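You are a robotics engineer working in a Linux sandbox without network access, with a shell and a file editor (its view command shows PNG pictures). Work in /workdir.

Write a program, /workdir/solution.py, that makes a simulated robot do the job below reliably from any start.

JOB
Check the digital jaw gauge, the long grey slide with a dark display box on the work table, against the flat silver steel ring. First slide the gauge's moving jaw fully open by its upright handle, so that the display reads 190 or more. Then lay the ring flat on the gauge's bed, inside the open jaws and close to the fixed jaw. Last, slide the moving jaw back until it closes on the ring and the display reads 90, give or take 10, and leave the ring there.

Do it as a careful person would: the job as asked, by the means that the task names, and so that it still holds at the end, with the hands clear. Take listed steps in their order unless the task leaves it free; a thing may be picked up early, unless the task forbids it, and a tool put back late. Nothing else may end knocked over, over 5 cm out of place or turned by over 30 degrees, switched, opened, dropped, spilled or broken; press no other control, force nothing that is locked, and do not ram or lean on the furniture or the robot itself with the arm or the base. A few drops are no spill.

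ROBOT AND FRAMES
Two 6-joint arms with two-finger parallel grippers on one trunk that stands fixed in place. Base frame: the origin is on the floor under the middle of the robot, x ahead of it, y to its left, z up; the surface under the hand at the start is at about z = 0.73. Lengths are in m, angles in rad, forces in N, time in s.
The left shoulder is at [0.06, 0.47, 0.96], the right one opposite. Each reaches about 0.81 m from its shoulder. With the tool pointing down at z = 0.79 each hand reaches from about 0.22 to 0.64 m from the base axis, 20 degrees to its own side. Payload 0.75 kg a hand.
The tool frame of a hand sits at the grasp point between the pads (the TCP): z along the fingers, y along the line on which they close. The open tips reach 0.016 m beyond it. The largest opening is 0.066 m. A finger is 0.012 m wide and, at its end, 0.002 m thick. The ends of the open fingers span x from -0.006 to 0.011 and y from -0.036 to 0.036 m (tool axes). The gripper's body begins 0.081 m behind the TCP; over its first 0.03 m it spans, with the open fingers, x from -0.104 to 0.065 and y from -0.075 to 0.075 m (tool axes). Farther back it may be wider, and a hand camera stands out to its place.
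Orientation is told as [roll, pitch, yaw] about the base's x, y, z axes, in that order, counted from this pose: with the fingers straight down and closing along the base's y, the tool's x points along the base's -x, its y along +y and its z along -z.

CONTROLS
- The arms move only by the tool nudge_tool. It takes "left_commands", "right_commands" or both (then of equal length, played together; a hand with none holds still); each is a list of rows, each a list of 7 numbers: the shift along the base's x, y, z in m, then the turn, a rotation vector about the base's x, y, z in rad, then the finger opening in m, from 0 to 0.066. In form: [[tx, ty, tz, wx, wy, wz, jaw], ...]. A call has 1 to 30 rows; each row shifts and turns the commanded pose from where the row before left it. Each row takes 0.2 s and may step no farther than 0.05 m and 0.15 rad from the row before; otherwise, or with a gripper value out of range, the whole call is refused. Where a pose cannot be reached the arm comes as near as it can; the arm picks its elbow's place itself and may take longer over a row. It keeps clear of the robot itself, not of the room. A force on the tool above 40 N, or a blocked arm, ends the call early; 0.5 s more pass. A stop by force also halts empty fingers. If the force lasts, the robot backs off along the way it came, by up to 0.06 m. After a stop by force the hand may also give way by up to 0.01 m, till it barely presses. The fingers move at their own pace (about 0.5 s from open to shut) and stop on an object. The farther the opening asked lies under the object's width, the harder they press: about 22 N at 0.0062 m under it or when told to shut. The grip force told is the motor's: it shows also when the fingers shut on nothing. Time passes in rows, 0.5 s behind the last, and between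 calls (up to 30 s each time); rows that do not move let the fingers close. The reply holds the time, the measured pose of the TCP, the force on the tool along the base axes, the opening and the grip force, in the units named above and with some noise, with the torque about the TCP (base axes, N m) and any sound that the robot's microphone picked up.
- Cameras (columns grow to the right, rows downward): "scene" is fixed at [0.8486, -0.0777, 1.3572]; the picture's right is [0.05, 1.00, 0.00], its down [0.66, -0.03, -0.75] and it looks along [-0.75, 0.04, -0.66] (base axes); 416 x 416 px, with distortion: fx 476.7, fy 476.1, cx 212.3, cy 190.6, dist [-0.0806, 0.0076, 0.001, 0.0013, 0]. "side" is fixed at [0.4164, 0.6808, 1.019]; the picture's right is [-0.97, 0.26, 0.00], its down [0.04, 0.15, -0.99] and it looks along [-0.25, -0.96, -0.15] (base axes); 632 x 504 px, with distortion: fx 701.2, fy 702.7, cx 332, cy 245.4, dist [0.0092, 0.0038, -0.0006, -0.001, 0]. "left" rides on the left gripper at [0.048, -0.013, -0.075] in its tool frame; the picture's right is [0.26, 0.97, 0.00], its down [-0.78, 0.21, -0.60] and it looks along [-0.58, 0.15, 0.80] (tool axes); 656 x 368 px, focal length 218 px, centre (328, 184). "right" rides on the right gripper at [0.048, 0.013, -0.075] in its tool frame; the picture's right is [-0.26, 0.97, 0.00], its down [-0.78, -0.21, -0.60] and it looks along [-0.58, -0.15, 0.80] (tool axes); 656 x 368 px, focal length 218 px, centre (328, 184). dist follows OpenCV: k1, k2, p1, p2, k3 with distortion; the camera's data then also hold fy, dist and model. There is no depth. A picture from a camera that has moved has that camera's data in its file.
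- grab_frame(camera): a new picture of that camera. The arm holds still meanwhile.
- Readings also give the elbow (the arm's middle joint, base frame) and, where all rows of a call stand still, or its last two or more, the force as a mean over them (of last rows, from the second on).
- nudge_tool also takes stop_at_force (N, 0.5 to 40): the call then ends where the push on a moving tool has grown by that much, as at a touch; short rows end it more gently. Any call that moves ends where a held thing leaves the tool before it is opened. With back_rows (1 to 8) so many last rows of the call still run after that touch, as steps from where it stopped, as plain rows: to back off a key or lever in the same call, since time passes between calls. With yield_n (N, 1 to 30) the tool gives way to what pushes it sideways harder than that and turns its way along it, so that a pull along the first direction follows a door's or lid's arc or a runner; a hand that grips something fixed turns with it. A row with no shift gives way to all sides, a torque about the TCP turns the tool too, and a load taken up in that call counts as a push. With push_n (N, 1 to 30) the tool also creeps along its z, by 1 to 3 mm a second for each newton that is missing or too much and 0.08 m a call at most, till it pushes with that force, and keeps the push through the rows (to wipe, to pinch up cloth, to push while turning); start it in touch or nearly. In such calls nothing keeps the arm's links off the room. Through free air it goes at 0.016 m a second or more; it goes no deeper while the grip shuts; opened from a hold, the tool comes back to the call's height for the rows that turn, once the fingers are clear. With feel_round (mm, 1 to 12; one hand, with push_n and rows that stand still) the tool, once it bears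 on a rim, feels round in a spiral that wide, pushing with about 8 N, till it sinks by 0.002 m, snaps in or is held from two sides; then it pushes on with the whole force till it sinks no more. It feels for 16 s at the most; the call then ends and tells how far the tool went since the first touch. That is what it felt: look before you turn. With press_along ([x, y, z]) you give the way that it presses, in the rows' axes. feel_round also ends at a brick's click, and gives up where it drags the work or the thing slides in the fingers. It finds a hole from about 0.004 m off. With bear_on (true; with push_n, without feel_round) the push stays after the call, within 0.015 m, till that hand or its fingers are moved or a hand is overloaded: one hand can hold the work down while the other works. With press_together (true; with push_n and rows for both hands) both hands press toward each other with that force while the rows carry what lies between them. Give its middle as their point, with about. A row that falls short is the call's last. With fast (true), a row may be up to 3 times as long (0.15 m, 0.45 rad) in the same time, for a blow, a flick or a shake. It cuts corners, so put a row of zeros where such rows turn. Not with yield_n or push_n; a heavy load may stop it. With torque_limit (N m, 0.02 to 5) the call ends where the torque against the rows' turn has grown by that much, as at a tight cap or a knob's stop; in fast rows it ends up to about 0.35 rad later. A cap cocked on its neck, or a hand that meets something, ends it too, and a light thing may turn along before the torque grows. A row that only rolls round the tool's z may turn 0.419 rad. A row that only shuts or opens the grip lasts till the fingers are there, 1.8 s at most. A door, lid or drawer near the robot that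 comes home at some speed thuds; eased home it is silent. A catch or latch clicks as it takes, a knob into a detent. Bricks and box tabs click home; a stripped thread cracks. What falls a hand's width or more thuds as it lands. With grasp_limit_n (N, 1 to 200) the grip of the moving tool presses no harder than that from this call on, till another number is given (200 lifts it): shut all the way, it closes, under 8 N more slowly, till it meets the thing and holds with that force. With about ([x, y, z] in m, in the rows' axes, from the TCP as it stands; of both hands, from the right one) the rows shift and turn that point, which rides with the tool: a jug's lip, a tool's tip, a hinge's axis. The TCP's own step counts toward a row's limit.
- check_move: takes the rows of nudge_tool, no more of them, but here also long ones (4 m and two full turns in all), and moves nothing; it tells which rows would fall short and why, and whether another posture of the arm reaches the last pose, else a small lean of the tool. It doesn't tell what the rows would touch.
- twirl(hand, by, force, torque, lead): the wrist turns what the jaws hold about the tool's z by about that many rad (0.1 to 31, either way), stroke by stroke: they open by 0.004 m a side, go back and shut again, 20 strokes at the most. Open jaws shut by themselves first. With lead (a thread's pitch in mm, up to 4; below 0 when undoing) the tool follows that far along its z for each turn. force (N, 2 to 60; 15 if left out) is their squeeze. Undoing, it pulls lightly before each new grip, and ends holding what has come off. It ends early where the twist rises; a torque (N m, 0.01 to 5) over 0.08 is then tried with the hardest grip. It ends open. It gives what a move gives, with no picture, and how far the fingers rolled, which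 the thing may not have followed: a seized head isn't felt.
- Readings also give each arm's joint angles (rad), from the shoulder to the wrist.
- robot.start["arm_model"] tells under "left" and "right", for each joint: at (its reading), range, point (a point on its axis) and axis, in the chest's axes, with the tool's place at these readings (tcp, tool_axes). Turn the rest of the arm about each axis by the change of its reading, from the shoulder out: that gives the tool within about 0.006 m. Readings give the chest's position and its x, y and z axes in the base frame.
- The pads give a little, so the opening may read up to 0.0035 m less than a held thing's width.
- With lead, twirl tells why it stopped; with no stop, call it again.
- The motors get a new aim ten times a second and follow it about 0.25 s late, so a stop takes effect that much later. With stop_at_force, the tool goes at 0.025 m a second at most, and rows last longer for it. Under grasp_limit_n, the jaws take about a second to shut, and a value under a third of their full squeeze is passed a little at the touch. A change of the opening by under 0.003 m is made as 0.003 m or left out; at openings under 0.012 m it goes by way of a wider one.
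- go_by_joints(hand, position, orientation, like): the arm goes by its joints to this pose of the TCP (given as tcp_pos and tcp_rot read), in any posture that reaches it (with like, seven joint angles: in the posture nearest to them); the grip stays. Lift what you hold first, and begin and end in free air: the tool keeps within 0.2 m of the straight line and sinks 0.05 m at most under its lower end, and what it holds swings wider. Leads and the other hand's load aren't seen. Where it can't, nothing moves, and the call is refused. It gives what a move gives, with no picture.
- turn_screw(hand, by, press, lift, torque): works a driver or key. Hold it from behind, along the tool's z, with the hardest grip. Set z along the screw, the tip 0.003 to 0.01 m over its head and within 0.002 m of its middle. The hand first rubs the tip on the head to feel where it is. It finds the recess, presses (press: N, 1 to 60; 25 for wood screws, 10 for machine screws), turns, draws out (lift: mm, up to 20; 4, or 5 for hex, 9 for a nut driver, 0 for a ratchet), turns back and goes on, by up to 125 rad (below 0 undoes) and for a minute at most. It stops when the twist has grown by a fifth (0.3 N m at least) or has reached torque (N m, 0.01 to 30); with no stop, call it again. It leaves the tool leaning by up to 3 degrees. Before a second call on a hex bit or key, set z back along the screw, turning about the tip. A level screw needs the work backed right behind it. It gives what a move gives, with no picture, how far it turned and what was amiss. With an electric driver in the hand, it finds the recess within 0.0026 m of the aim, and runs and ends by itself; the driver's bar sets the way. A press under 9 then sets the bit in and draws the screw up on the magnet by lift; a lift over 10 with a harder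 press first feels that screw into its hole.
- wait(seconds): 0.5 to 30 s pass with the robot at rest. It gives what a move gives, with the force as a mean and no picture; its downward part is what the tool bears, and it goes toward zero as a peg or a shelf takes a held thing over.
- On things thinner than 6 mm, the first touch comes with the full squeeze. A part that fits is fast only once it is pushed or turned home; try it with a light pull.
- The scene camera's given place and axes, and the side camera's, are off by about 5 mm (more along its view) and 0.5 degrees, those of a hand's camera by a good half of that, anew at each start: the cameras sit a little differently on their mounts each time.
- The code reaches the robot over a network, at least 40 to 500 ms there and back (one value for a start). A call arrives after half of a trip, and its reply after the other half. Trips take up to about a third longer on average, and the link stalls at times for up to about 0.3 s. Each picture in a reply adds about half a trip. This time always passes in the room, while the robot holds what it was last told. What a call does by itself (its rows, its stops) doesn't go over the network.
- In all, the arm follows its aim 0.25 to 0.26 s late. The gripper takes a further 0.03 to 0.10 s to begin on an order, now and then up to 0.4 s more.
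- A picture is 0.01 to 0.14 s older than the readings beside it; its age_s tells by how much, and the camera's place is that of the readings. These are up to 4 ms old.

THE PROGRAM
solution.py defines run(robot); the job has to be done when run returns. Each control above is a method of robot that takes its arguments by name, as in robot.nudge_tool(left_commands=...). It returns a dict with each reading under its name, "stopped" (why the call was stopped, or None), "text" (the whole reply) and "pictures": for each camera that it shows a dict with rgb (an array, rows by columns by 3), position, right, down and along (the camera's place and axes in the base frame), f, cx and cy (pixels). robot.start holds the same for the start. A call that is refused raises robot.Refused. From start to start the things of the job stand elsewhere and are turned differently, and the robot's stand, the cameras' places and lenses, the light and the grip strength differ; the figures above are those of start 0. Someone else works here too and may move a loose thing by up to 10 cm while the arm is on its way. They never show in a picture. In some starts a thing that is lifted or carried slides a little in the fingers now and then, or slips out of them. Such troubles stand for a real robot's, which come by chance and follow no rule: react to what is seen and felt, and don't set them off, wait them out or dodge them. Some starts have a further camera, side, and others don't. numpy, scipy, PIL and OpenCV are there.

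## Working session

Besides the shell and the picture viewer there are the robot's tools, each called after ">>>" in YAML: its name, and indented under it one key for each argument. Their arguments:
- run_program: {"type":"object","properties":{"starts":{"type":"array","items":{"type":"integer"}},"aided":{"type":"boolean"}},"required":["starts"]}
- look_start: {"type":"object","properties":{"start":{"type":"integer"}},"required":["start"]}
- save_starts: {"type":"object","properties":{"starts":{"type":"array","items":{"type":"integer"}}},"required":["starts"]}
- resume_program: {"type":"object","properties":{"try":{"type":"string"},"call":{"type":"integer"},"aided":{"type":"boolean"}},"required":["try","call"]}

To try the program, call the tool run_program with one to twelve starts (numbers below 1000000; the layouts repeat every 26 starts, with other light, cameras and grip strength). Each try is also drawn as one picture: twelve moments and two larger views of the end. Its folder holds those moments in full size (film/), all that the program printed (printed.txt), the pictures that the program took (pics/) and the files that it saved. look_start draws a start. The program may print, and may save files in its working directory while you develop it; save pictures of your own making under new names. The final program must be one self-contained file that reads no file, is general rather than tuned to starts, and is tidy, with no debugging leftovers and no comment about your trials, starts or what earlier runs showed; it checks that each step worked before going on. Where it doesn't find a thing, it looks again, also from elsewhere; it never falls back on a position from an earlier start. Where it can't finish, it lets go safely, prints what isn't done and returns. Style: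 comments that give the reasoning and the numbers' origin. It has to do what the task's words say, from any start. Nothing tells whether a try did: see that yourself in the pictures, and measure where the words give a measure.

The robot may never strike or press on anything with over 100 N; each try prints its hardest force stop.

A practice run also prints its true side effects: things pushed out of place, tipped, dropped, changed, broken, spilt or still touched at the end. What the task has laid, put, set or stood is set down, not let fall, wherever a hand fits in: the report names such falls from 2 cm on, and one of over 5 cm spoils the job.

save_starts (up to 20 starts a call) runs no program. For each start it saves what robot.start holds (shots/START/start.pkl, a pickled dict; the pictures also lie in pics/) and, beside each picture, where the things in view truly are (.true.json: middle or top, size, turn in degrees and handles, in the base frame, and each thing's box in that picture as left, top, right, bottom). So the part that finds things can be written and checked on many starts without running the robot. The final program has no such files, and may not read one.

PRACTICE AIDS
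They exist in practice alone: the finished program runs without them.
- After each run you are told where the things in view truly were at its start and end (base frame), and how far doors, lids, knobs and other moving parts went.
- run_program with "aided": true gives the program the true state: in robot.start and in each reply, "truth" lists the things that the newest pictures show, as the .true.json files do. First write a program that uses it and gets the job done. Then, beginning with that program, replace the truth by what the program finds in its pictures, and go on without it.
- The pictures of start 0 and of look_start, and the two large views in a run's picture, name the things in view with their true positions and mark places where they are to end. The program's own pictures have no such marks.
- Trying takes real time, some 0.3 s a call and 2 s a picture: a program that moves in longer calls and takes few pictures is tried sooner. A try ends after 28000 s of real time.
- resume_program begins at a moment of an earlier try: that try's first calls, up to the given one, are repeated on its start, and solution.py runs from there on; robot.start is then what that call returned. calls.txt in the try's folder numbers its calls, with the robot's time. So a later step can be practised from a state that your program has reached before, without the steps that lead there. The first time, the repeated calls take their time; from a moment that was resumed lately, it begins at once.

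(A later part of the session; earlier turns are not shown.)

>>> run_program:
  starts: [36,45,34,46,47,48,49,50,51,57]
  aided: true

```text
start 36: the program ran to its end; ended at 250 s after 144 calls; force stops 0; side effects: none; picture: runs/020_start36/film.png
truly, at the start (base frame, m): sliding gauge jaw middle [0.499, -0.098, 0.782], slid to 0.19 (shut 0.0, open 0.2); ring gauge middle [0.244, -0.061, 0.739], turned -179.0 degrees; jaw gauge bed top [0.491, -0.067, 0.752], turned 103.0 degrees; digital kitchen scale middle [0.375, 0.296, 0.739], turned 103.0 degrees; aluminium blank middle [0.344, -0.268, 0.801], turned 90.0 degrees; stepped pin middle [0.579, 0.303, 0.792], turned 90.0 degrees; digital kitchen scale tare button middle [0.446, 0.369, 0.749], slid to -0.0 (shut 0.0, open 0.002); aluminium blank middle [0.661, 0.086, 0.793], turned 90.0 degrees; nylon blank middle [0.367, -0.363, 0.801], turned 90.0 degrees; stepped pin middle [0.67, 0.221, 0.792], turned 90.0 degrees; blank tray middle [0.414, -0.352, 0.745], turned 103.0 degrees; chip brush middle [0.178, 0.393, 0.738], turned -177.0 degrees; aluminium blank middle [0.389, -0.459, 0.801], turned 90.0 degrees; brass slug middle [0.666, -0.067, 0.75], turned 90.0 degrees; rubber stamp middle [0.452, 0.54, 0.769], turned 103.0 degrees
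truly, at the end (base frame, m): sliding gauge jaw middle [0.481, -0.022, 0.782], slid to 0.112 (shut 0.0, open 0.2); ring gauge middle [0.495, -0.078, 0.761], turned -155.0 degrees; jaw gauge bed top [0.491, -0.067, 0.752], turned 103.0 degrees; aluminium blank middle [0.389, -0.459, 0.801], turned 90.0 degrees; nylon blank middle [0.367, -0.363, 0.801], turned 90.0 degrees; aluminium blank middle [0.344, -0.268, 0.801], turned 90.0 degrees; blank tray middle [0.414, -0.352, 0.745], turned 103.0 degrees; rubber stamp middle [0.452, 0.54, 0.769], turned 103.0 degrees; digital kitchen scale tare button middle [0.446, 0.369, 0.749], slid to -0.0 (shut 0.0, open 0.002); green parts bin middle [0.466, -0.617, 0.765], turned 105.0 degrees; chip brush middle [0.178, 0.393, 0.738], turned -177.0 degrees; digital kitchen scale middle [0.375, 0.296, 0.739], turned 103.0 degrees; stepped pin middle [0.579, 0.303, 0.792], turned 90.0 degrees
truly, parts that move: sliding gauge jaw slides from 0 (shut) to 200 (open) mm: 190 at the start, -0 to 191.5 on the way, 112 at the end; digital kitchen scale tare button slides from 0 (shut) to 2 (open) mm: -0 at the start, -0 to -0 on the way, -0 at the end
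Looking again, since the ring is not where it was
Done: the jaw is closed on the ring, at a gap of 87 mm.

start 45: the program ran to its end; ended at 221 s after 136 calls; force stops 0; side effects: none; picture: runs/020_start45/film.png
truly, at the start (base frame, m): sliding gauge jaw middle [0.499, -0.048, 0.782], slid to 0.19 (shut 0.0, open 0.2); ring gauge middle [0.287, 0.035, 0.739], turned -1.0 degrees; jaw gauge bed top [0.491, -0.017, 0.752], turned 103.0 degrees; aluminium blank middle [0.344, -0.218, 0.801], turned 90.0 degrees; nylon blank middle [0.367, -0.313, 0.801], turned 90.0 degrees; blank tray middle [0.414, -0.302, 0.745], turned 103.0 degrees; aluminium blank middle [0.389, -0.409, 0.801], turned 90.0 degrees; digital kitchen scale middle [0.375, 0.346, 0.739], turned 103.0 degrees; steel v-block middle [0.657, -0.286, 0.758], turned 107.0 degrees; digital kitchen scale tare button middle [0.446, 0.419, 0.749], slid to -0.0 (shut 0.0, open 0.002); brass slug middle [0.666, -0.017, 0.75], turned 90.0 degrees; stepped pin middle [0.579, 0.353, 0.792], turned 90.0 degrees; aluminium blank middle [0.661, 0.136, 0.793], turned 90.0 degrees; chip brush middle [0.178, 0.444, 0.738], turned -177.0 degrees; steel slug middle [0.752, -0.12, 0.755], turned 90.0 degrees; stepped pin middle [0.67, 0.272, 0.792], turned 90.0 degrees
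truly, at the end (base frame, m): sliding gauge jaw middle [0.481, 0.028, 0.782], slid to 0.1114 (shut 0.0, open 0.2); ring gauge middle [0.497, -0.026, 0.761], turned -4.0 degrees; jaw gauge bed top [0.491, -0.017, 0.752], turned 103.0 degrees; aluminium blank middle [0.389, -0.409, 0.801], turned 90.0 degrees; nylon blank middle [0.367, -0.313, 0.801], turned 90.0 degrees; digital kitchen scale tare button middle [0.446, 0.419, 0.749], slid to -0.0 (shut 0.0, open 0.002); digital kitchen scale middle [0.375, 0.346, 0.739], turned 103.0 degrees; chip brush middle [0.178, 0.444, 0.738], turned -177.0 degrees; rubber stamp middle [0.451, 0.59, 0.769], turned 103.0 degrees; green parts bin middle [0.466, -0.567, 0.765], turned 105.0 degrees; aluminium blank middle [0.344, -0.218, 0.801], turned 90.0 degrees; blank tray middle [0.414, -0.302, 0.745], turned 103.0 degrees; stepped pin middle [0.579, 0.353, 0.792], turned 90.0 degrees; ink pad middle [0.39, 0.72, 0.738], turned 103.0 degrees
truly, parts that move: sliding gauge jaw slides from 0 (shut) to 200 (open) mm: 190 at the start, -0 to 190 on the way, 111.4 at the end; digital kitchen scale tare button slides from 0 (shut) to 2 (open) mm: -0 at the start, -0 to -0 on the way, -0 at the end
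Done: the jaw is closed on the ring, at a gap of 89 mm.

start 34: the program ran to its end; ended at 182 s after 115 calls; force stops 0; side effects: none; picture: runs/020_start34/film.png
truly, at the start (base frame, m): sliding gauge jaw middle [0.449, -0.048, 0.782], slid to 0.19 (shut 0.0, open 0.2); ring gauge middle [0.267, 0.037, 0.739], turned 90.0 degrees; jaw gauge bed top [0.441, -0.017, 0.752], turned 103.0 degrees; aluminium blank middle [0.294, -0.218, 0.801], turned 90.0 degrees; digital kitchen scale middle [0.325, 0.346, 0.739], turned 103.0 degrees; stepped pin middle [0.529, 0.353, 0.792], turned 90.0 degrees; nylon blank middle [0.317, -0.313, 0.801], turned 90.0 degrees; digital kitchen scale tare button middle [0.396, 0.419, 0.749], slid to -0.0 (shut 0.0, open 0.002); aluminium blank middle [0.611, 0.136, 0.793], turned 90.0 degrees; stepped pin middle [0.62, 0.271, 0.792], turned 90.0 degrees; blank tray middle [0.364, -0.302, 0.745], turned 103.0 degrees; aluminium blank middle [0.339, -0.409, 0.801], turned 90.0 degrees; brass slug middle [0.616, -0.017, 0.75], turned 90.0 degrees; chip brush middle [0.128, 0.443, 0.738], turned -177.0 degrees; steel v-block middle [0.607, -0.286, 0.758], turned 107.0 degrees; rubber stamp middle [0.402, 0.59, 0.769], turned 103.0 degrees
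truly, at the end (base frame, m): sliding gauge jaw middle [0.431, 0.027, 0.782], slid to 0.1131 (shut 0.0, open 0.2); ring gauge middle [0.443, -0.028, 0.761], turned 88.0 degrees; jaw gauge bed top [0.441, -0.017, 0.752], turned 103.0 degrees; aluminium blank middle [0.339, -0.409, 0.801], turned 90.0 degrees; nylon blank middle [0.317, -0.313, 0.801], turned 90.0 degrees; digital kitchen scale middle [0.325, 0.346, 0.739], turned 103.0 degrees; chip brush middle [0.128, 0.443, 0.738], turned -177.0 degrees; green parts bin middle [0.416, -0.567, 0.765], turned 105.0 degrees; stepped pin middle [0.529, 0.353, 0.792], turned 90.0 degrees; aluminium blank middle [0.294, -0.218, 0.801], turned 90.0 degrees; blank tray middle [0.364, -0.302, 0.745], turned 103.0 degrees; marker pen middle [0.553, 0.646, 0.739], turned 163.0 degrees
truly, parts that move: sliding gauge jaw slides from 0 (shut) to 200 (open) mm: 190 at the start, -0 to 190.3 on the way, 113.1 at the end; digital kitchen scale tare button slides from 0 (shut) to 2 (open) mm: -0 at the start, -0 to -0 on the way, -0 at the end
Done: the jaw is closed on the ring, at a gap of 87 mm.

start 46: the program ran to its end; ended at 163 s after 108 calls; force stops 0; side effects: none; picture: runs/020_start46/film.png
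truly, at the start (base frame, m): sliding gauge jaw middle [0.549, -0.098, 0.782], slid to 0.19 (shut 0.0, open 0.2); ring gauge middle [0.308, -0.026, 0.739], turned -180.0 degrees; jaw gauge bed top [0.541, -0.067, 0.752], turned 103.0 degrees; aluminium blank middle [0.394, -0.268, 0.801], turned 90.0 degrees; nylon blank middle [0.417, -0.363, 0.801], turned 90.0 degrees; digital kitchen scale middle [0.425, 0.296, 0.739], turned 103.0 degrees; blank tray middle [0.464, -0.352, 0.745], turned 103.0 degrees; aluminium blank middle [0.439, -0.459, 0.801], turned 90.0 degrees; digital kitchen scale tare button middle [0.496, 0.369, 0.749], slid to -0.0 (shut 0.0, open 0.002); stepped pin middle [0.629, 0.303, 0.792], turned 90.0 degrees; aluminium blank middle [0.711, 0.086, 0.793], turned 90.0 degrees; stepped pin middle [0.72, 0.221, 0.792], turned 90.0 degrees; chip brush middle [0.228, 0.393, 0.738], turned -177.0 degrees; steel v-block middle [0.707, -0.336, 0.758], turned 107.0 degrees; brass slug middle [0.716, -0.067, 0.75], turned 90.0 degrees
truly, at the end (base frame, m): sliding gauge jaw middle [0.531, -0.022, 0.782], slid to 0.1118 (shut 0.0, open 0.2); ring gauge middle [0.547, -0.077, 0.761], turned 85.0 degrees; jaw gauge bed top [0.541, -0.067, 0.752], turned 103.0 degrees; aluminium blank middle [0.439, -0.459, 0.801], turned 90.0 degrees; nylon blank middle [0.417, -0.363, 0.801], turned 90.0 degrees; chip brush middle [0.228, 0.393, 0.738], turned -177.0 degrees; aluminium blank middle [0.394, -0.268, 0.801], turned 90.0 degrees; rubber stamp middle [0.502, 0.54, 0.769], turned 103.0 degrees; digital kitchen scale tare button middle [0.496, 0.369, 0.749], slid to -0.0 (shut 0.0, open 0.002); digital kitchen scale middle [0.425, 0.296, 0.739],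 turned 103.0 degrees; blank tray middle [0.464, -0.352, 0.745], turned 103.0 degrees; ink pad middle [0.441, 0.669, 0.738], turned 103.0 degrees; green parts bin middle [0.516, -0.617, 0.765], turned 105.0 degrees
truly, parts that move: sliding gauge jaw slides from 0 (shut) to 200 (open) mm: 190 at the start, -0 to 190.3 on the way, 111.8 at the end; digital kitchen scale tare button slides from 0 (shut) to 2 (open) mm: -0 at the start, -0 to -0 on the way, -0 at the end
Done: the jaw is closed on the ring, at a gap of 89 mm.

start 47: the program ran to its end; ended at 186 s after 123 calls; force stops 0; side effects: none; picture: runs/020_start47/film.png
truly, at the start (base frame, m): sliding gauge jaw middle [0.549, -0.148, 0.782], slid to 0.19 (shut 0.0, open 0.2); ring gauge middle [0.301, -0.042, 0.739], turned 89.0 degrees; jaw gauge bed top [0.541, -0.117, 0.752], turned 103.0 degrees; aluminium blank middle [0.394, -0.318, 0.801], turned 90.0 degrees; nylon blank middle [0.417, -0.413, 0.801], turned 90.0 degrees; blank tray middle [0.464, -0.402, 0.745], turned 103.0 degrees; aluminium blank middle [0.439, -0.509, 0.801], turned 90.0 degrees; digital kitchen scale middle [0.425, 0.246, 0.739], turned 103.0 degrees; brass slug middle [0.716, -0.117, 0.75], turned 90.0 degrees; chip brush middle [0.228, 0.343, 0.738], turned -177.0 degrees; aluminium blank middle [0.711, 0.036, 0.793], turned 90.0 degrees
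truly, at the end (base frame, m): sliding gauge jaw middle [0.53, -0.068, 0.782], slid to 0.1078 (shut 0.0, open 0.2); ring gauge middle [0.544, -0.124, 0.761], turned 6.0 degrees; jaw gauge bed top [0.541, -0.117, 0.752], turned 103.0 degrees; nylon blank middle [0.417, -0.413, 0.801], turned 90.0 degrees; aluminium blank middle [0.439, -0.509, 0.801], turned 90.0 degrees; aluminium blank middle [0.394, -0.318, 0.801], turned 90.0 degrees; blank tray middle [0.464, -0.402, 0.745], turned 103.0 degrees; chip brush middle [0.228, 0.343, 0.738], turned -177.0 degrees; rubber stamp middle [0.502, 0.49, 0.769], turned 103.0 degrees; ink pad middle [0.441, 0.619, 0.738], turned 103.0 degrees; digital kitchen scale middle [0.425, 0.246, 0.739], turned 103.0 degrees; green parts bin middle [0.516, -0.667, 0.765], turned 105.0 degrees
truly, parts that move: sliding gauge jaw slides from 0 (shut) to 200 (open) mm: 190 at the start, -0 to 190 on the way, 107.8 at the end; digital kitchen scale tare button slides from 0 (shut) to 2 (open) mm: -0 at the start, -0 to -0 on the way, -0 at the end; small spray bottle trigger turns from 0 (shut) to 20 (open) degrees: -0 at the start, -0 to -0 on the way, -0 at the end
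Done: the jaw is closed on the ring, at a gap of 90 mm.

start 48: the program ran to its end; ended at 350 s after 182 calls; force stops 1, the hardest at 40 N; side effects: none; picture: runs/020_start48/film.png
truly, at the start (base frame, m): sliding gauge jaw middle [0.449, -0.098, 0.782], slid to 0.19 (shut 0.0, open 0.2); ring gauge middle [0.245, -0.008, 0.739], turned 0.0 degrees; jaw gauge bed top [0.441, -0.067, 0.752], turned 103.0 degrees; aluminium blank middle [0.294, -0.268, 0.801], turned 90.0 degrees; digital kitchen scale middle [0.325, 0.296, 0.739], turned 103.0 degrees; nylon blank middle [0.317, -0.363, 0.801], turned 90.0 degrees; stepped pin middle [0.529, 0.303, 0.792], turned 90.0 degrees; aluminium blank middle [0.611, 0.086, 0.793], turned 90.0 degrees; digital kitchen scale tare button middle [0.396, 0.369, 0.749], slid to -0.0 (shut 0.0, open 0.002); stepped pin middle [0.62, 0.221, 0.792], turned 90.0 degrees; blank tray middle [0.364, -0.352, 0.745], turned 103.0 degrees; aluminium blank middle [0.339, -0.459, 0.801], turned 90.0 degrees; brass slug middle [0.616, -0.067, 0.75], turned 90.0 degrees; chip brush middle [0.128, 0.393, 0.738], turned -177.0 degrees
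truly, at the end (base frame, m): sliding gauge jaw middle [0.43, -0.02, 0.782], slid to 0.11 (shut 0.0, open 0.2); ring gauge middle [0.444, -0.077, 0.761], turned 13.0 degrees; jaw gauge bed top [0.441, -0.067, 0.752], turned 103.0 degrees; aluminium blank middle [0.339, -0.459, 0.801], turned 90.0 degrees; nylon blank middle [0.317, -0.363, 0.801], turned 90.0 degrees; aluminium blank middle [0.294, -0.268, 0.801], turned 90.0 degrees; blank tray middle [0.364, -0.352, 0.745], turned 103.0 degrees; rubber stamp middle [0.402, 0.54, 0.769], turned 103.0 degrees; green parts bin middle [0.416, -0.617, 0.765], turned 105.0 degrees; digital kitchen scale tare button middle [0.396, 0.369, 0.749], slid to -0.0 (shut 0.0, open 0.002); digital kitchen scale middle [0.325, 0.296, 0.739], turned 103.0 degrees; chip brush middle [0.128, 0.393, 0.738], turned -177.0 degrees; stepped pin middle [0.529, 0.303, 0.792], turned 90.0 degrees
truly, parts that move: sliding gauge jaw slides from 0 (shut) to 200 (open) mm: 190 at the start, -0 to 190 on the way, 110 at the end; digital kitchen scale tare button slides from 0 (shut) to 2 (open) mm: -0 at the start, -0 to -0 on the way, -0 at the end
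Looking again, since the ring is not where it was
The carry was held up: stopped in row 4 (left hand): the held thing left the tool; the commanded pose is now the measured one
Looking again, since the ring is not in the fingers
Looking again, since stopped in row 5 (left hand): the force on the tool passed its limit at 40 N (the readings are from after the stop); the commanded pose is now the measured one
Done: the jaw is closed on the ring, at a gap of 90 mm.

start 49: the program ran to its end; ended at 194 s after 134 calls; force stops 0; side effects: none; picture: runs/020_start49/film.png
truly, at the start (base frame, m): sliding gauge jaw middle [0.449, -0.098, 0.782], slid to 0.19 (shut 0.0, open 0.2); ring gauge middle [0.253, -0.032, 0.739], turned 180.0 degrees; jaw gauge bed top [0.441, -0.067, 0.752], turned 103.0 degrees; aluminium blank middle [0.294, -0.268, 0.801], turned 90.0 degrees; nylon blank middle [0.317, -0.363, 0.801], turned 90.0 degrees; digital kitchen scale middle [0.325, 0.296, 0.739], turned 103.0 degrees; stepped pin middle [0.529, 0.303, 0.792], turned 90.0 degrees; digital kitchen scale tare button middle [0.396, 0.369, 0.749], slid to -0.0 (shut 0.0, open 0.002); blank tray middle [0.364, -0.352, 0.745], turned 103.0 degrees; aluminium blank middle [0.611, 0.086, 0.793], turned 90.0 degrees; stepped pin middle [0.62, 0.222, 0.792], turned 90.0 degrees; aluminium blank middle [0.339, -0.459, 0.801], turned 90.0 degrees; steel v-block middle [0.607, -0.336, 0.758], turned 107.0 degrees; brass slug middle [0.616, -0.067, 0.75], turned 90.0 degrees; chip brush middle [0.128, 0.394, 0.738], turned -177.0 degrees; small spray bottle trigger middle [0.75, 0.361, 0.91], turned to -0.0 degrees (shut 0.0, open 20.0)
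truly, at the end (base frame, m): sliding gauge jaw middle [0.431, -0.021, 0.782], slid to 0.1111 (shut 0.0, open 0.2); ring gauge middle [0.448, -0.076, 0.761], turned -158.0 degrees; jaw gauge bed top [0.441, -0.067, 0.752], turned 103.0 degrees; aluminium blank middle [0.339, -0.459, 0.801], turned 90.0 degrees; nylon blank middle [0.317, -0.363, 0.801], turned 90.0 degrees; aluminium blank middle [0.294, -0.268, 0.801], turned 90.0 degrees; rubber stamp middle [0.401, 0.54, 0.769], turned 103.0 degrees; digital kitchen scale tare button middle [0.396, 0.369, 0.749], slid to -0.0 (shut 0.0, open 0.002); blank tray middle [0.364, -0.352, 0.745], turned 103.0 degrees; green parts bin middle [0.417, -0.617, 0.765], turned 105.0 degrees; digital kitchen scale middle [0.325, 0.296, 0.739], turned 103.0 degrees; chip brush middle [0.128, 0.394, 0.738], turned -177.0 degrees; ink pad middle [0.34, 0.67, 0.738], turned 103.0 degrees; stepped pin middle [0.529, 0.303, 0.792], turned 90.0 degrees; marker pen middle [0.553, 0.596, 0.739], turned 163.0 degrees
truly, parts that move: sliding gauge jaw slides from 0 (shut) to 200 (open) mm: 190 at the start, -0 to 190 on the way, 111.1 at the end; digital kitchen scale tare button slides from 0 (shut) to 2 (open) mm: -0 at the start, -0 to -0 on the way, -0 at the end; small spray bottle trigger turns from 0 (shut) to 20 (open) degrees: -0 at the start, -0 to -0 on the way, -0 at the end
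Done: the jaw is closed on the ring, at a gap of 89 mm.

start 50: the program ran to its end; ended at 234 s after 150 calls; force stops 0; side effects: none; picture: runs/020_start50/film.png
truly, at the start (base frame, m): sliding gauge jaw middle [0.449, -0.098, 0.782], slid to 0.19 (shut 0.0, open 0.2); ring gauge middle [0.27, 0.062, 0.739], turned 180.0 degrees; jaw gauge bed top [0.441, -0.067, 0.752], turned 103.0 degrees; aluminium blank middle [0.294, -0.268, 0.801], turned 90.0 degrees; nylon blank middle [0.317, -0.363, 0.801], turned 90.0 degrees; stepped pin middle [0.529, 0.303, 0.792], turned 90.0 degrees; blank tray middle [0.364, -0.352, 0.745], turned 103.0 degrees; digital kitchen scale middle [0.325, 0.296, 0.739], turned 103.0 degrees; digital kitchen scale tare button middle [0.396, 0.369, 0.749], slid to -0.0 (shut 0.0, open 0.002); stepped pin middle [0.62, 0.221, 0.792], turned 90.0 degrees; brass slug middle [0.616, -0.067, 0.75], turned 90.0 degrees; aluminium blank middle [0.611, 0.086, 0.793], turned 90.0 degrees; aluminium blank middle [0.339, -0.459, 0.801], turned 90.0 degrees; steel v-block middle [0.607, -0.336, 0.758], turned 107.0 degrees; steel slug middle [0.702, -0.17, 0.755], turned 90.0 degrees; small spray bottle trigger middle [0.75, 0.361, 0.91], turned to -0.0 degrees (shut 0.0, open 20.0)
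truly, at the end (base frame, m): sliding gauge jaw middle [0.43, -0.021, 0.782], slid to 0.1101 (shut 0.0, open 0.2); ring gauge middle [0.443, -0.077, 0.761], turned -164.0 degrees; jaw gauge bed top [0.441, -0.067, 0.752], turned 103.0 degrees; aluminium blank middle [0.339, -0.459, 0.801], turned 90.0 degrees; nylon blank middle [0.317, -0.363, 0.801], turned 90.0 degrees; aluminium blank middle [0.294, -0.268, 0.801], turned 90.0 degrees; rubber stamp middle [0.402, 0.54, 0.769], turned 103.0 degrees; digital kitchen scale tare button middle [0.396, 0.369, 0.749], slid to -0.0 (shut 0.0, open 0.002); blank tray middle [0.364, -0.352, 0.745], turned 103.0 degrees; digital kitchen scale middle [0.325, 0.296, 0.739], turned 103.0 degrees; chip brush middle [0.128, 0.393, 0.738], turned -177.0 degrees; green parts bin middle [0.416, -0.617, 0.765], turned 105.0 degrees; ink pad middle [0.341, 0.669, 0.738], turned 103.0 degrees; stepped pin middle [0.529, 0.303, 0.792], turned 90.0 degrees; steel v-block middle [0.607, -0.336, 0.758], turned 107.0 degrees
truly, parts that move: sliding gauge jaw slides from 0 (shut) to 200 (open) mm: 190 at the start, -0 to 190 on the way, 110.1 at the end; digital kitchen scale tare button slides from 0 (shut) to 2 (open) mm: -0 at the start, -0 to -0 on the way, -0 at the end; small spray bottle trigger turns from 0 (shut) to 20 (open) degrees: -0 at the start, -0 to -0 on the way, -0 at the end
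Done: the jaw is closed on the ring, at a gap of 91 mm.

start 51: the program ran to its end; ended at 259 s after 154 calls; force stops 0; side effects: none; picture: runs/020_start51/film.png
truly, at the start (base frame, m): sliding gauge jaw middle [0.499, -0.198, 0.782], slid to 0.19 (shut 0.0, open 0.2); ring gauge middle [0.268, -0.159, 0.739], turned -90.0 degrees; jaw gauge bed top [0.491, -0.167, 0.752], turned 103.0 degrees; aluminium blank middle [0.344, -0.368, 0.801], turned 90.0 degrees; digital kitchen scale middle [0.375, 0.196, 0.739], turned 103.0 degrees; nylon blank middle [0.367, -0.463, 0.801], turned 90.0 degrees; stepped pin middle [0.579, 0.203, 0.792], turned 90.0 degrees; digital kitchen scale tare button middle [0.446, 0.269, 0.749], slid to -0.0 (shut 0.0, open 0.002); blank tray middle [0.414, -0.452, 0.745], turned 103.0 degrees; aluminium blank middle [0.661, -0.014, 0.793], turned 90.0 degrees; aluminium blank middle [0.389, -0.559, 0.801], turned 90.0 degrees; stepped pin middle [0.67, 0.121, 0.792], turned 90.0 degrees; chip brush middle [0.178, 0.293, 0.738], turned -177.0 degrees; brass slug middle [0.666, -0.167, 0.75], turned 90.0 degrees
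truly, at the end (base frame, m): sliding gauge jaw middle [0.481, -0.122, 0.782], slid to 0.1118 (shut 0.0, open 0.2); ring gauge middle [0.491, -0.178, 0.761], turned -65.0 degrees; jaw gauge bed top [0.491, -0.167, 0.752], turned 103.0 degrees; nylon blank middle [0.367, -0.463, 0.801], turned 90.0 degrees; aluminium blank middle [0.344, -0.368, 0.801], turned 90.0 degrees; aluminium blank middle [0.389, -0.559, 0.801], turned 90.0 degrees; blank tray middle [0.414, -0.452, 0.745], turned 103.0 degrees; rubber stamp middle [0.452, 0.44, 0.769], turned 103.0 degrees; ink pad middle [0.391, 0.569, 0.738], turned 103.0 degrees; chip brush middle [0.178, 0.293, 0.738], turned -177.0 degrees; digital kitchen scale tare button middle [0.446, 0.269, 0.749], slid to -0.0 (shut 0.0, open 0.002); green parts bin middle [0.466, -0.717, 0.765], turned 105.0 degrees; digital kitchen scale middle [0.375, 0.196, 0.739], turned 103.0 degrees; batch card middle [0.537, 0.645, 0.73], turned 107.0 degrees; marker pen middle [0.603, 0.496, 0.739], turned 163.0 degrees
truly, parts that move: sliding gauge jaw slides from 0 (shut) to 200 (open) mm: 190 at the start, -0 to 190 on the way, 111.8 at the end; digital kitchen scale tare button slides from 0 (shut) to 2 (open) mm: -0 at the start, -0 to -0 on the way, -0 at the end; small spray bottle trigger turns from 0 (shut) to 20 (open) degrees: -0 at the start, -0 to -0 on the way, -0 at the end
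The carry was held up: stopped in row 17 (right hand): the held thing left the tool; the commanded pose is now the measured one
Looking again, since the ring is not in the fingers
Looking again, since the ring is not where it was
Done: the jaw is closed on the ring, at a gap of 88 mm.

start 57: the program ran to its end; ended at 137 s after 87 calls; force stops 0; side effects: none; picture: runs/020_start57/film.png
truly, at the start (base frame, m): sliding gauge jaw middle [0.457, 0.318, 0.782], slid to 0.19 (shut 0.0, open 0.2); ring gauge middle [0.221, 0.237, 0.739], turned 46.0 degrees; jaw gauge bed top [0.43, 0.335, 0.752], turned 148.0 degrees; aluminium blank middle [0.442, 0.563, 0.793], turned 135.0 degrees; aluminium blank middle [0.468, 0.089, 0.801], turned 135.0 degrees; stepped pin middle [0.353, 0.666, 0.792], turned 135.0 degrees; brass slug middle [0.554, 0.459, 0.75], turned 135.0 degrees; stepped pin middle [0.231, 0.659, 0.792], turned 135.0 degrees; nylon blank middle [0.552, 0.038, 0.801], turned 135.0 degrees; digital kitchen scale middle [0.091, 0.51, 0.739], turned 148.0 degrees; blank tray middle [0.577, 0.079, 0.745], turned 148.0 degrees; digital kitchen scale tare button middle [0.09, 0.612, 0.749], slid to -0.0 (shut 0.0, open 0.002); aluminium blank middle [0.635, -0.014, 0.801], turned 135.0 degrees; oil can middle [0.531, 0.742, 0.823], turned 135.0 degrees; steel slug middle [0.687, 0.446, 0.755], turned 135.0 degrees
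truly, at the end (base frame, m): sliding gauge jaw middle [0.392, 0.359, 0.782], slid to 0.1131 (shut 0.0, open 0.2); ring gauge middle [0.442, 0.332, 0.761], turned 103.0 degrees; jaw gauge bed top [0.43, 0.335, 0.752], turned 148.0 degrees; aluminium blank middle [0.442, 0.563, 0.793], turned 135.0 degrees; stepped pin middle [0.231, 0.659, 0.792], turned 135.0 degrees; stepped pin middle [0.353, 0.666, 0.792], turned 135.0 degrees; digital kitchen scale middle [0.091, 0.51, 0.739], turned 148.0 degrees; digital kitchen scale tare button middle [0.09, 0.612, 0.749], slid to -0.0 (shut 0.0, open 0.002); brass slug middle [0.554, 0.459, 0.75], turned 135.0 degrees
truly, parts that move: sliding gauge jaw slides from 0 (shut) to 200 (open) mm: 190 at the start, -0 to 190.5 on the way, 113.1 at the end; digital kitchen scale tare button slides from 0 (shut) to 2 (open) mm: -0 at the start, -0 to -0 on the way, -0 at the end
Done: the jaw is closed on the ring, at a gap of 88 mm.
```

```bash
cd /workdir && ls dev runs | head -100 && wc -l dev/p*.py && cat dev/build.py dev/ed.py dev/g.sh
```

```text
dev:
a.png
b.png
build.py
clean.py
common.py
e1.py
e2.py
ed.py
exp.py
fing.pkl
fing.py
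fing0.py
g.sh
geo.py
lib0.py
ov0.png
ov1.png
ov2.png
ov2.py
overview.py
p1_vision.py
p2_arm.py
p3_plan.py
p4_job.py
scenes.pkl
sheet.py
shim.py
sol.py
t1.py
t10.py
t11.py
t12.py
t13.py
t14.py
t15.py
t16.py
t17.py
t18.py
t19.py
t2.py
t20.py
t21.py
t22.py
t23.py
t24.py
t3.py
t4.py
t5.py
t6.py
t7.py
t8.py
t9.py
v1.py

runs:
003_start0
004_start12
005_start26
005_start6
006_start0
007_start0
008_start0
009_start0
010_start0
011_start0
012_start0
013_start0
014_start1
015_start0
015_start17
015_start19
015_start20
015_start5
016_start0
017_start28
017_start29
017_start30
017_start32
017_start33
017_start34
017_start35
017_start45
018_start34
018_start35
018_start36
018_start37
018_start38
018_start39
018_start40
018_start41
018_start42
018_start43
018_start44
018_start45
019_start0
020_start34
020_start36
020_start45
020_start46
  461 dev/p1_vision.py
  289 dev/p2_arm.py
  156 dev/p3_plan.py
  336 dev/p4_job.py
 1242 total
import sys, re
parts=['p1_vision','p2_arm','p3_plan','p4_job']
import os
src=''.join(open(f'/workdir/dev/{p}.py').read() for p in parts if os.path.exists(f'/workdir/dev/{p}.py'))
dev=src+open('/workdir/dev/shim.py').read()
open('/workdir/dev/sol.py','w').write(dev)
clean=''.join(l for l in src.splitlines(True) if not l.rstrip().endswith('# DBG'))
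open('/workdir/dev/clean.py','w').write(clean)
if len(sys.argv)>1:
    open('/workdir/solution.py','w').write(clean if sys.argv[1]=='clean' else dev)
print(len(clean.splitlines()),'lines')
P1,P2,P3,P4=('/workdir/dev/p1_vision.py','/workdir/dev/p2_arm.py','/workdir/dev/p3_plan.py','/workdir/dev/p4_job.py')
def sub(path, old, new):
    s=open(path).read()
    assert s.count(old)==1, (path, old, s.count(old))
    open(path,'w').write(s.replace(old,new))
def between(path, a, b, new):
    "replace from the start of a up to (not including) b; b=None: to the end"
    s=open(path).read()
    assert s.count(a)==1, (path,a,s.count(a))
    i=s.index(a); j=len(s) if b is None else s.index(b,i+1)
    open(path,'w').write(s[:i]+new+s[j:])
#!/bin/bash
# usage: g.sh run [pattern]
grep -E "${2:-stroke|leg ask|carry \[|drag|PRINT|survey}" /workdir/runs/$1/dbg.txt | sed -e 's/  */ /g' | cut -c1-${3:-170}
```

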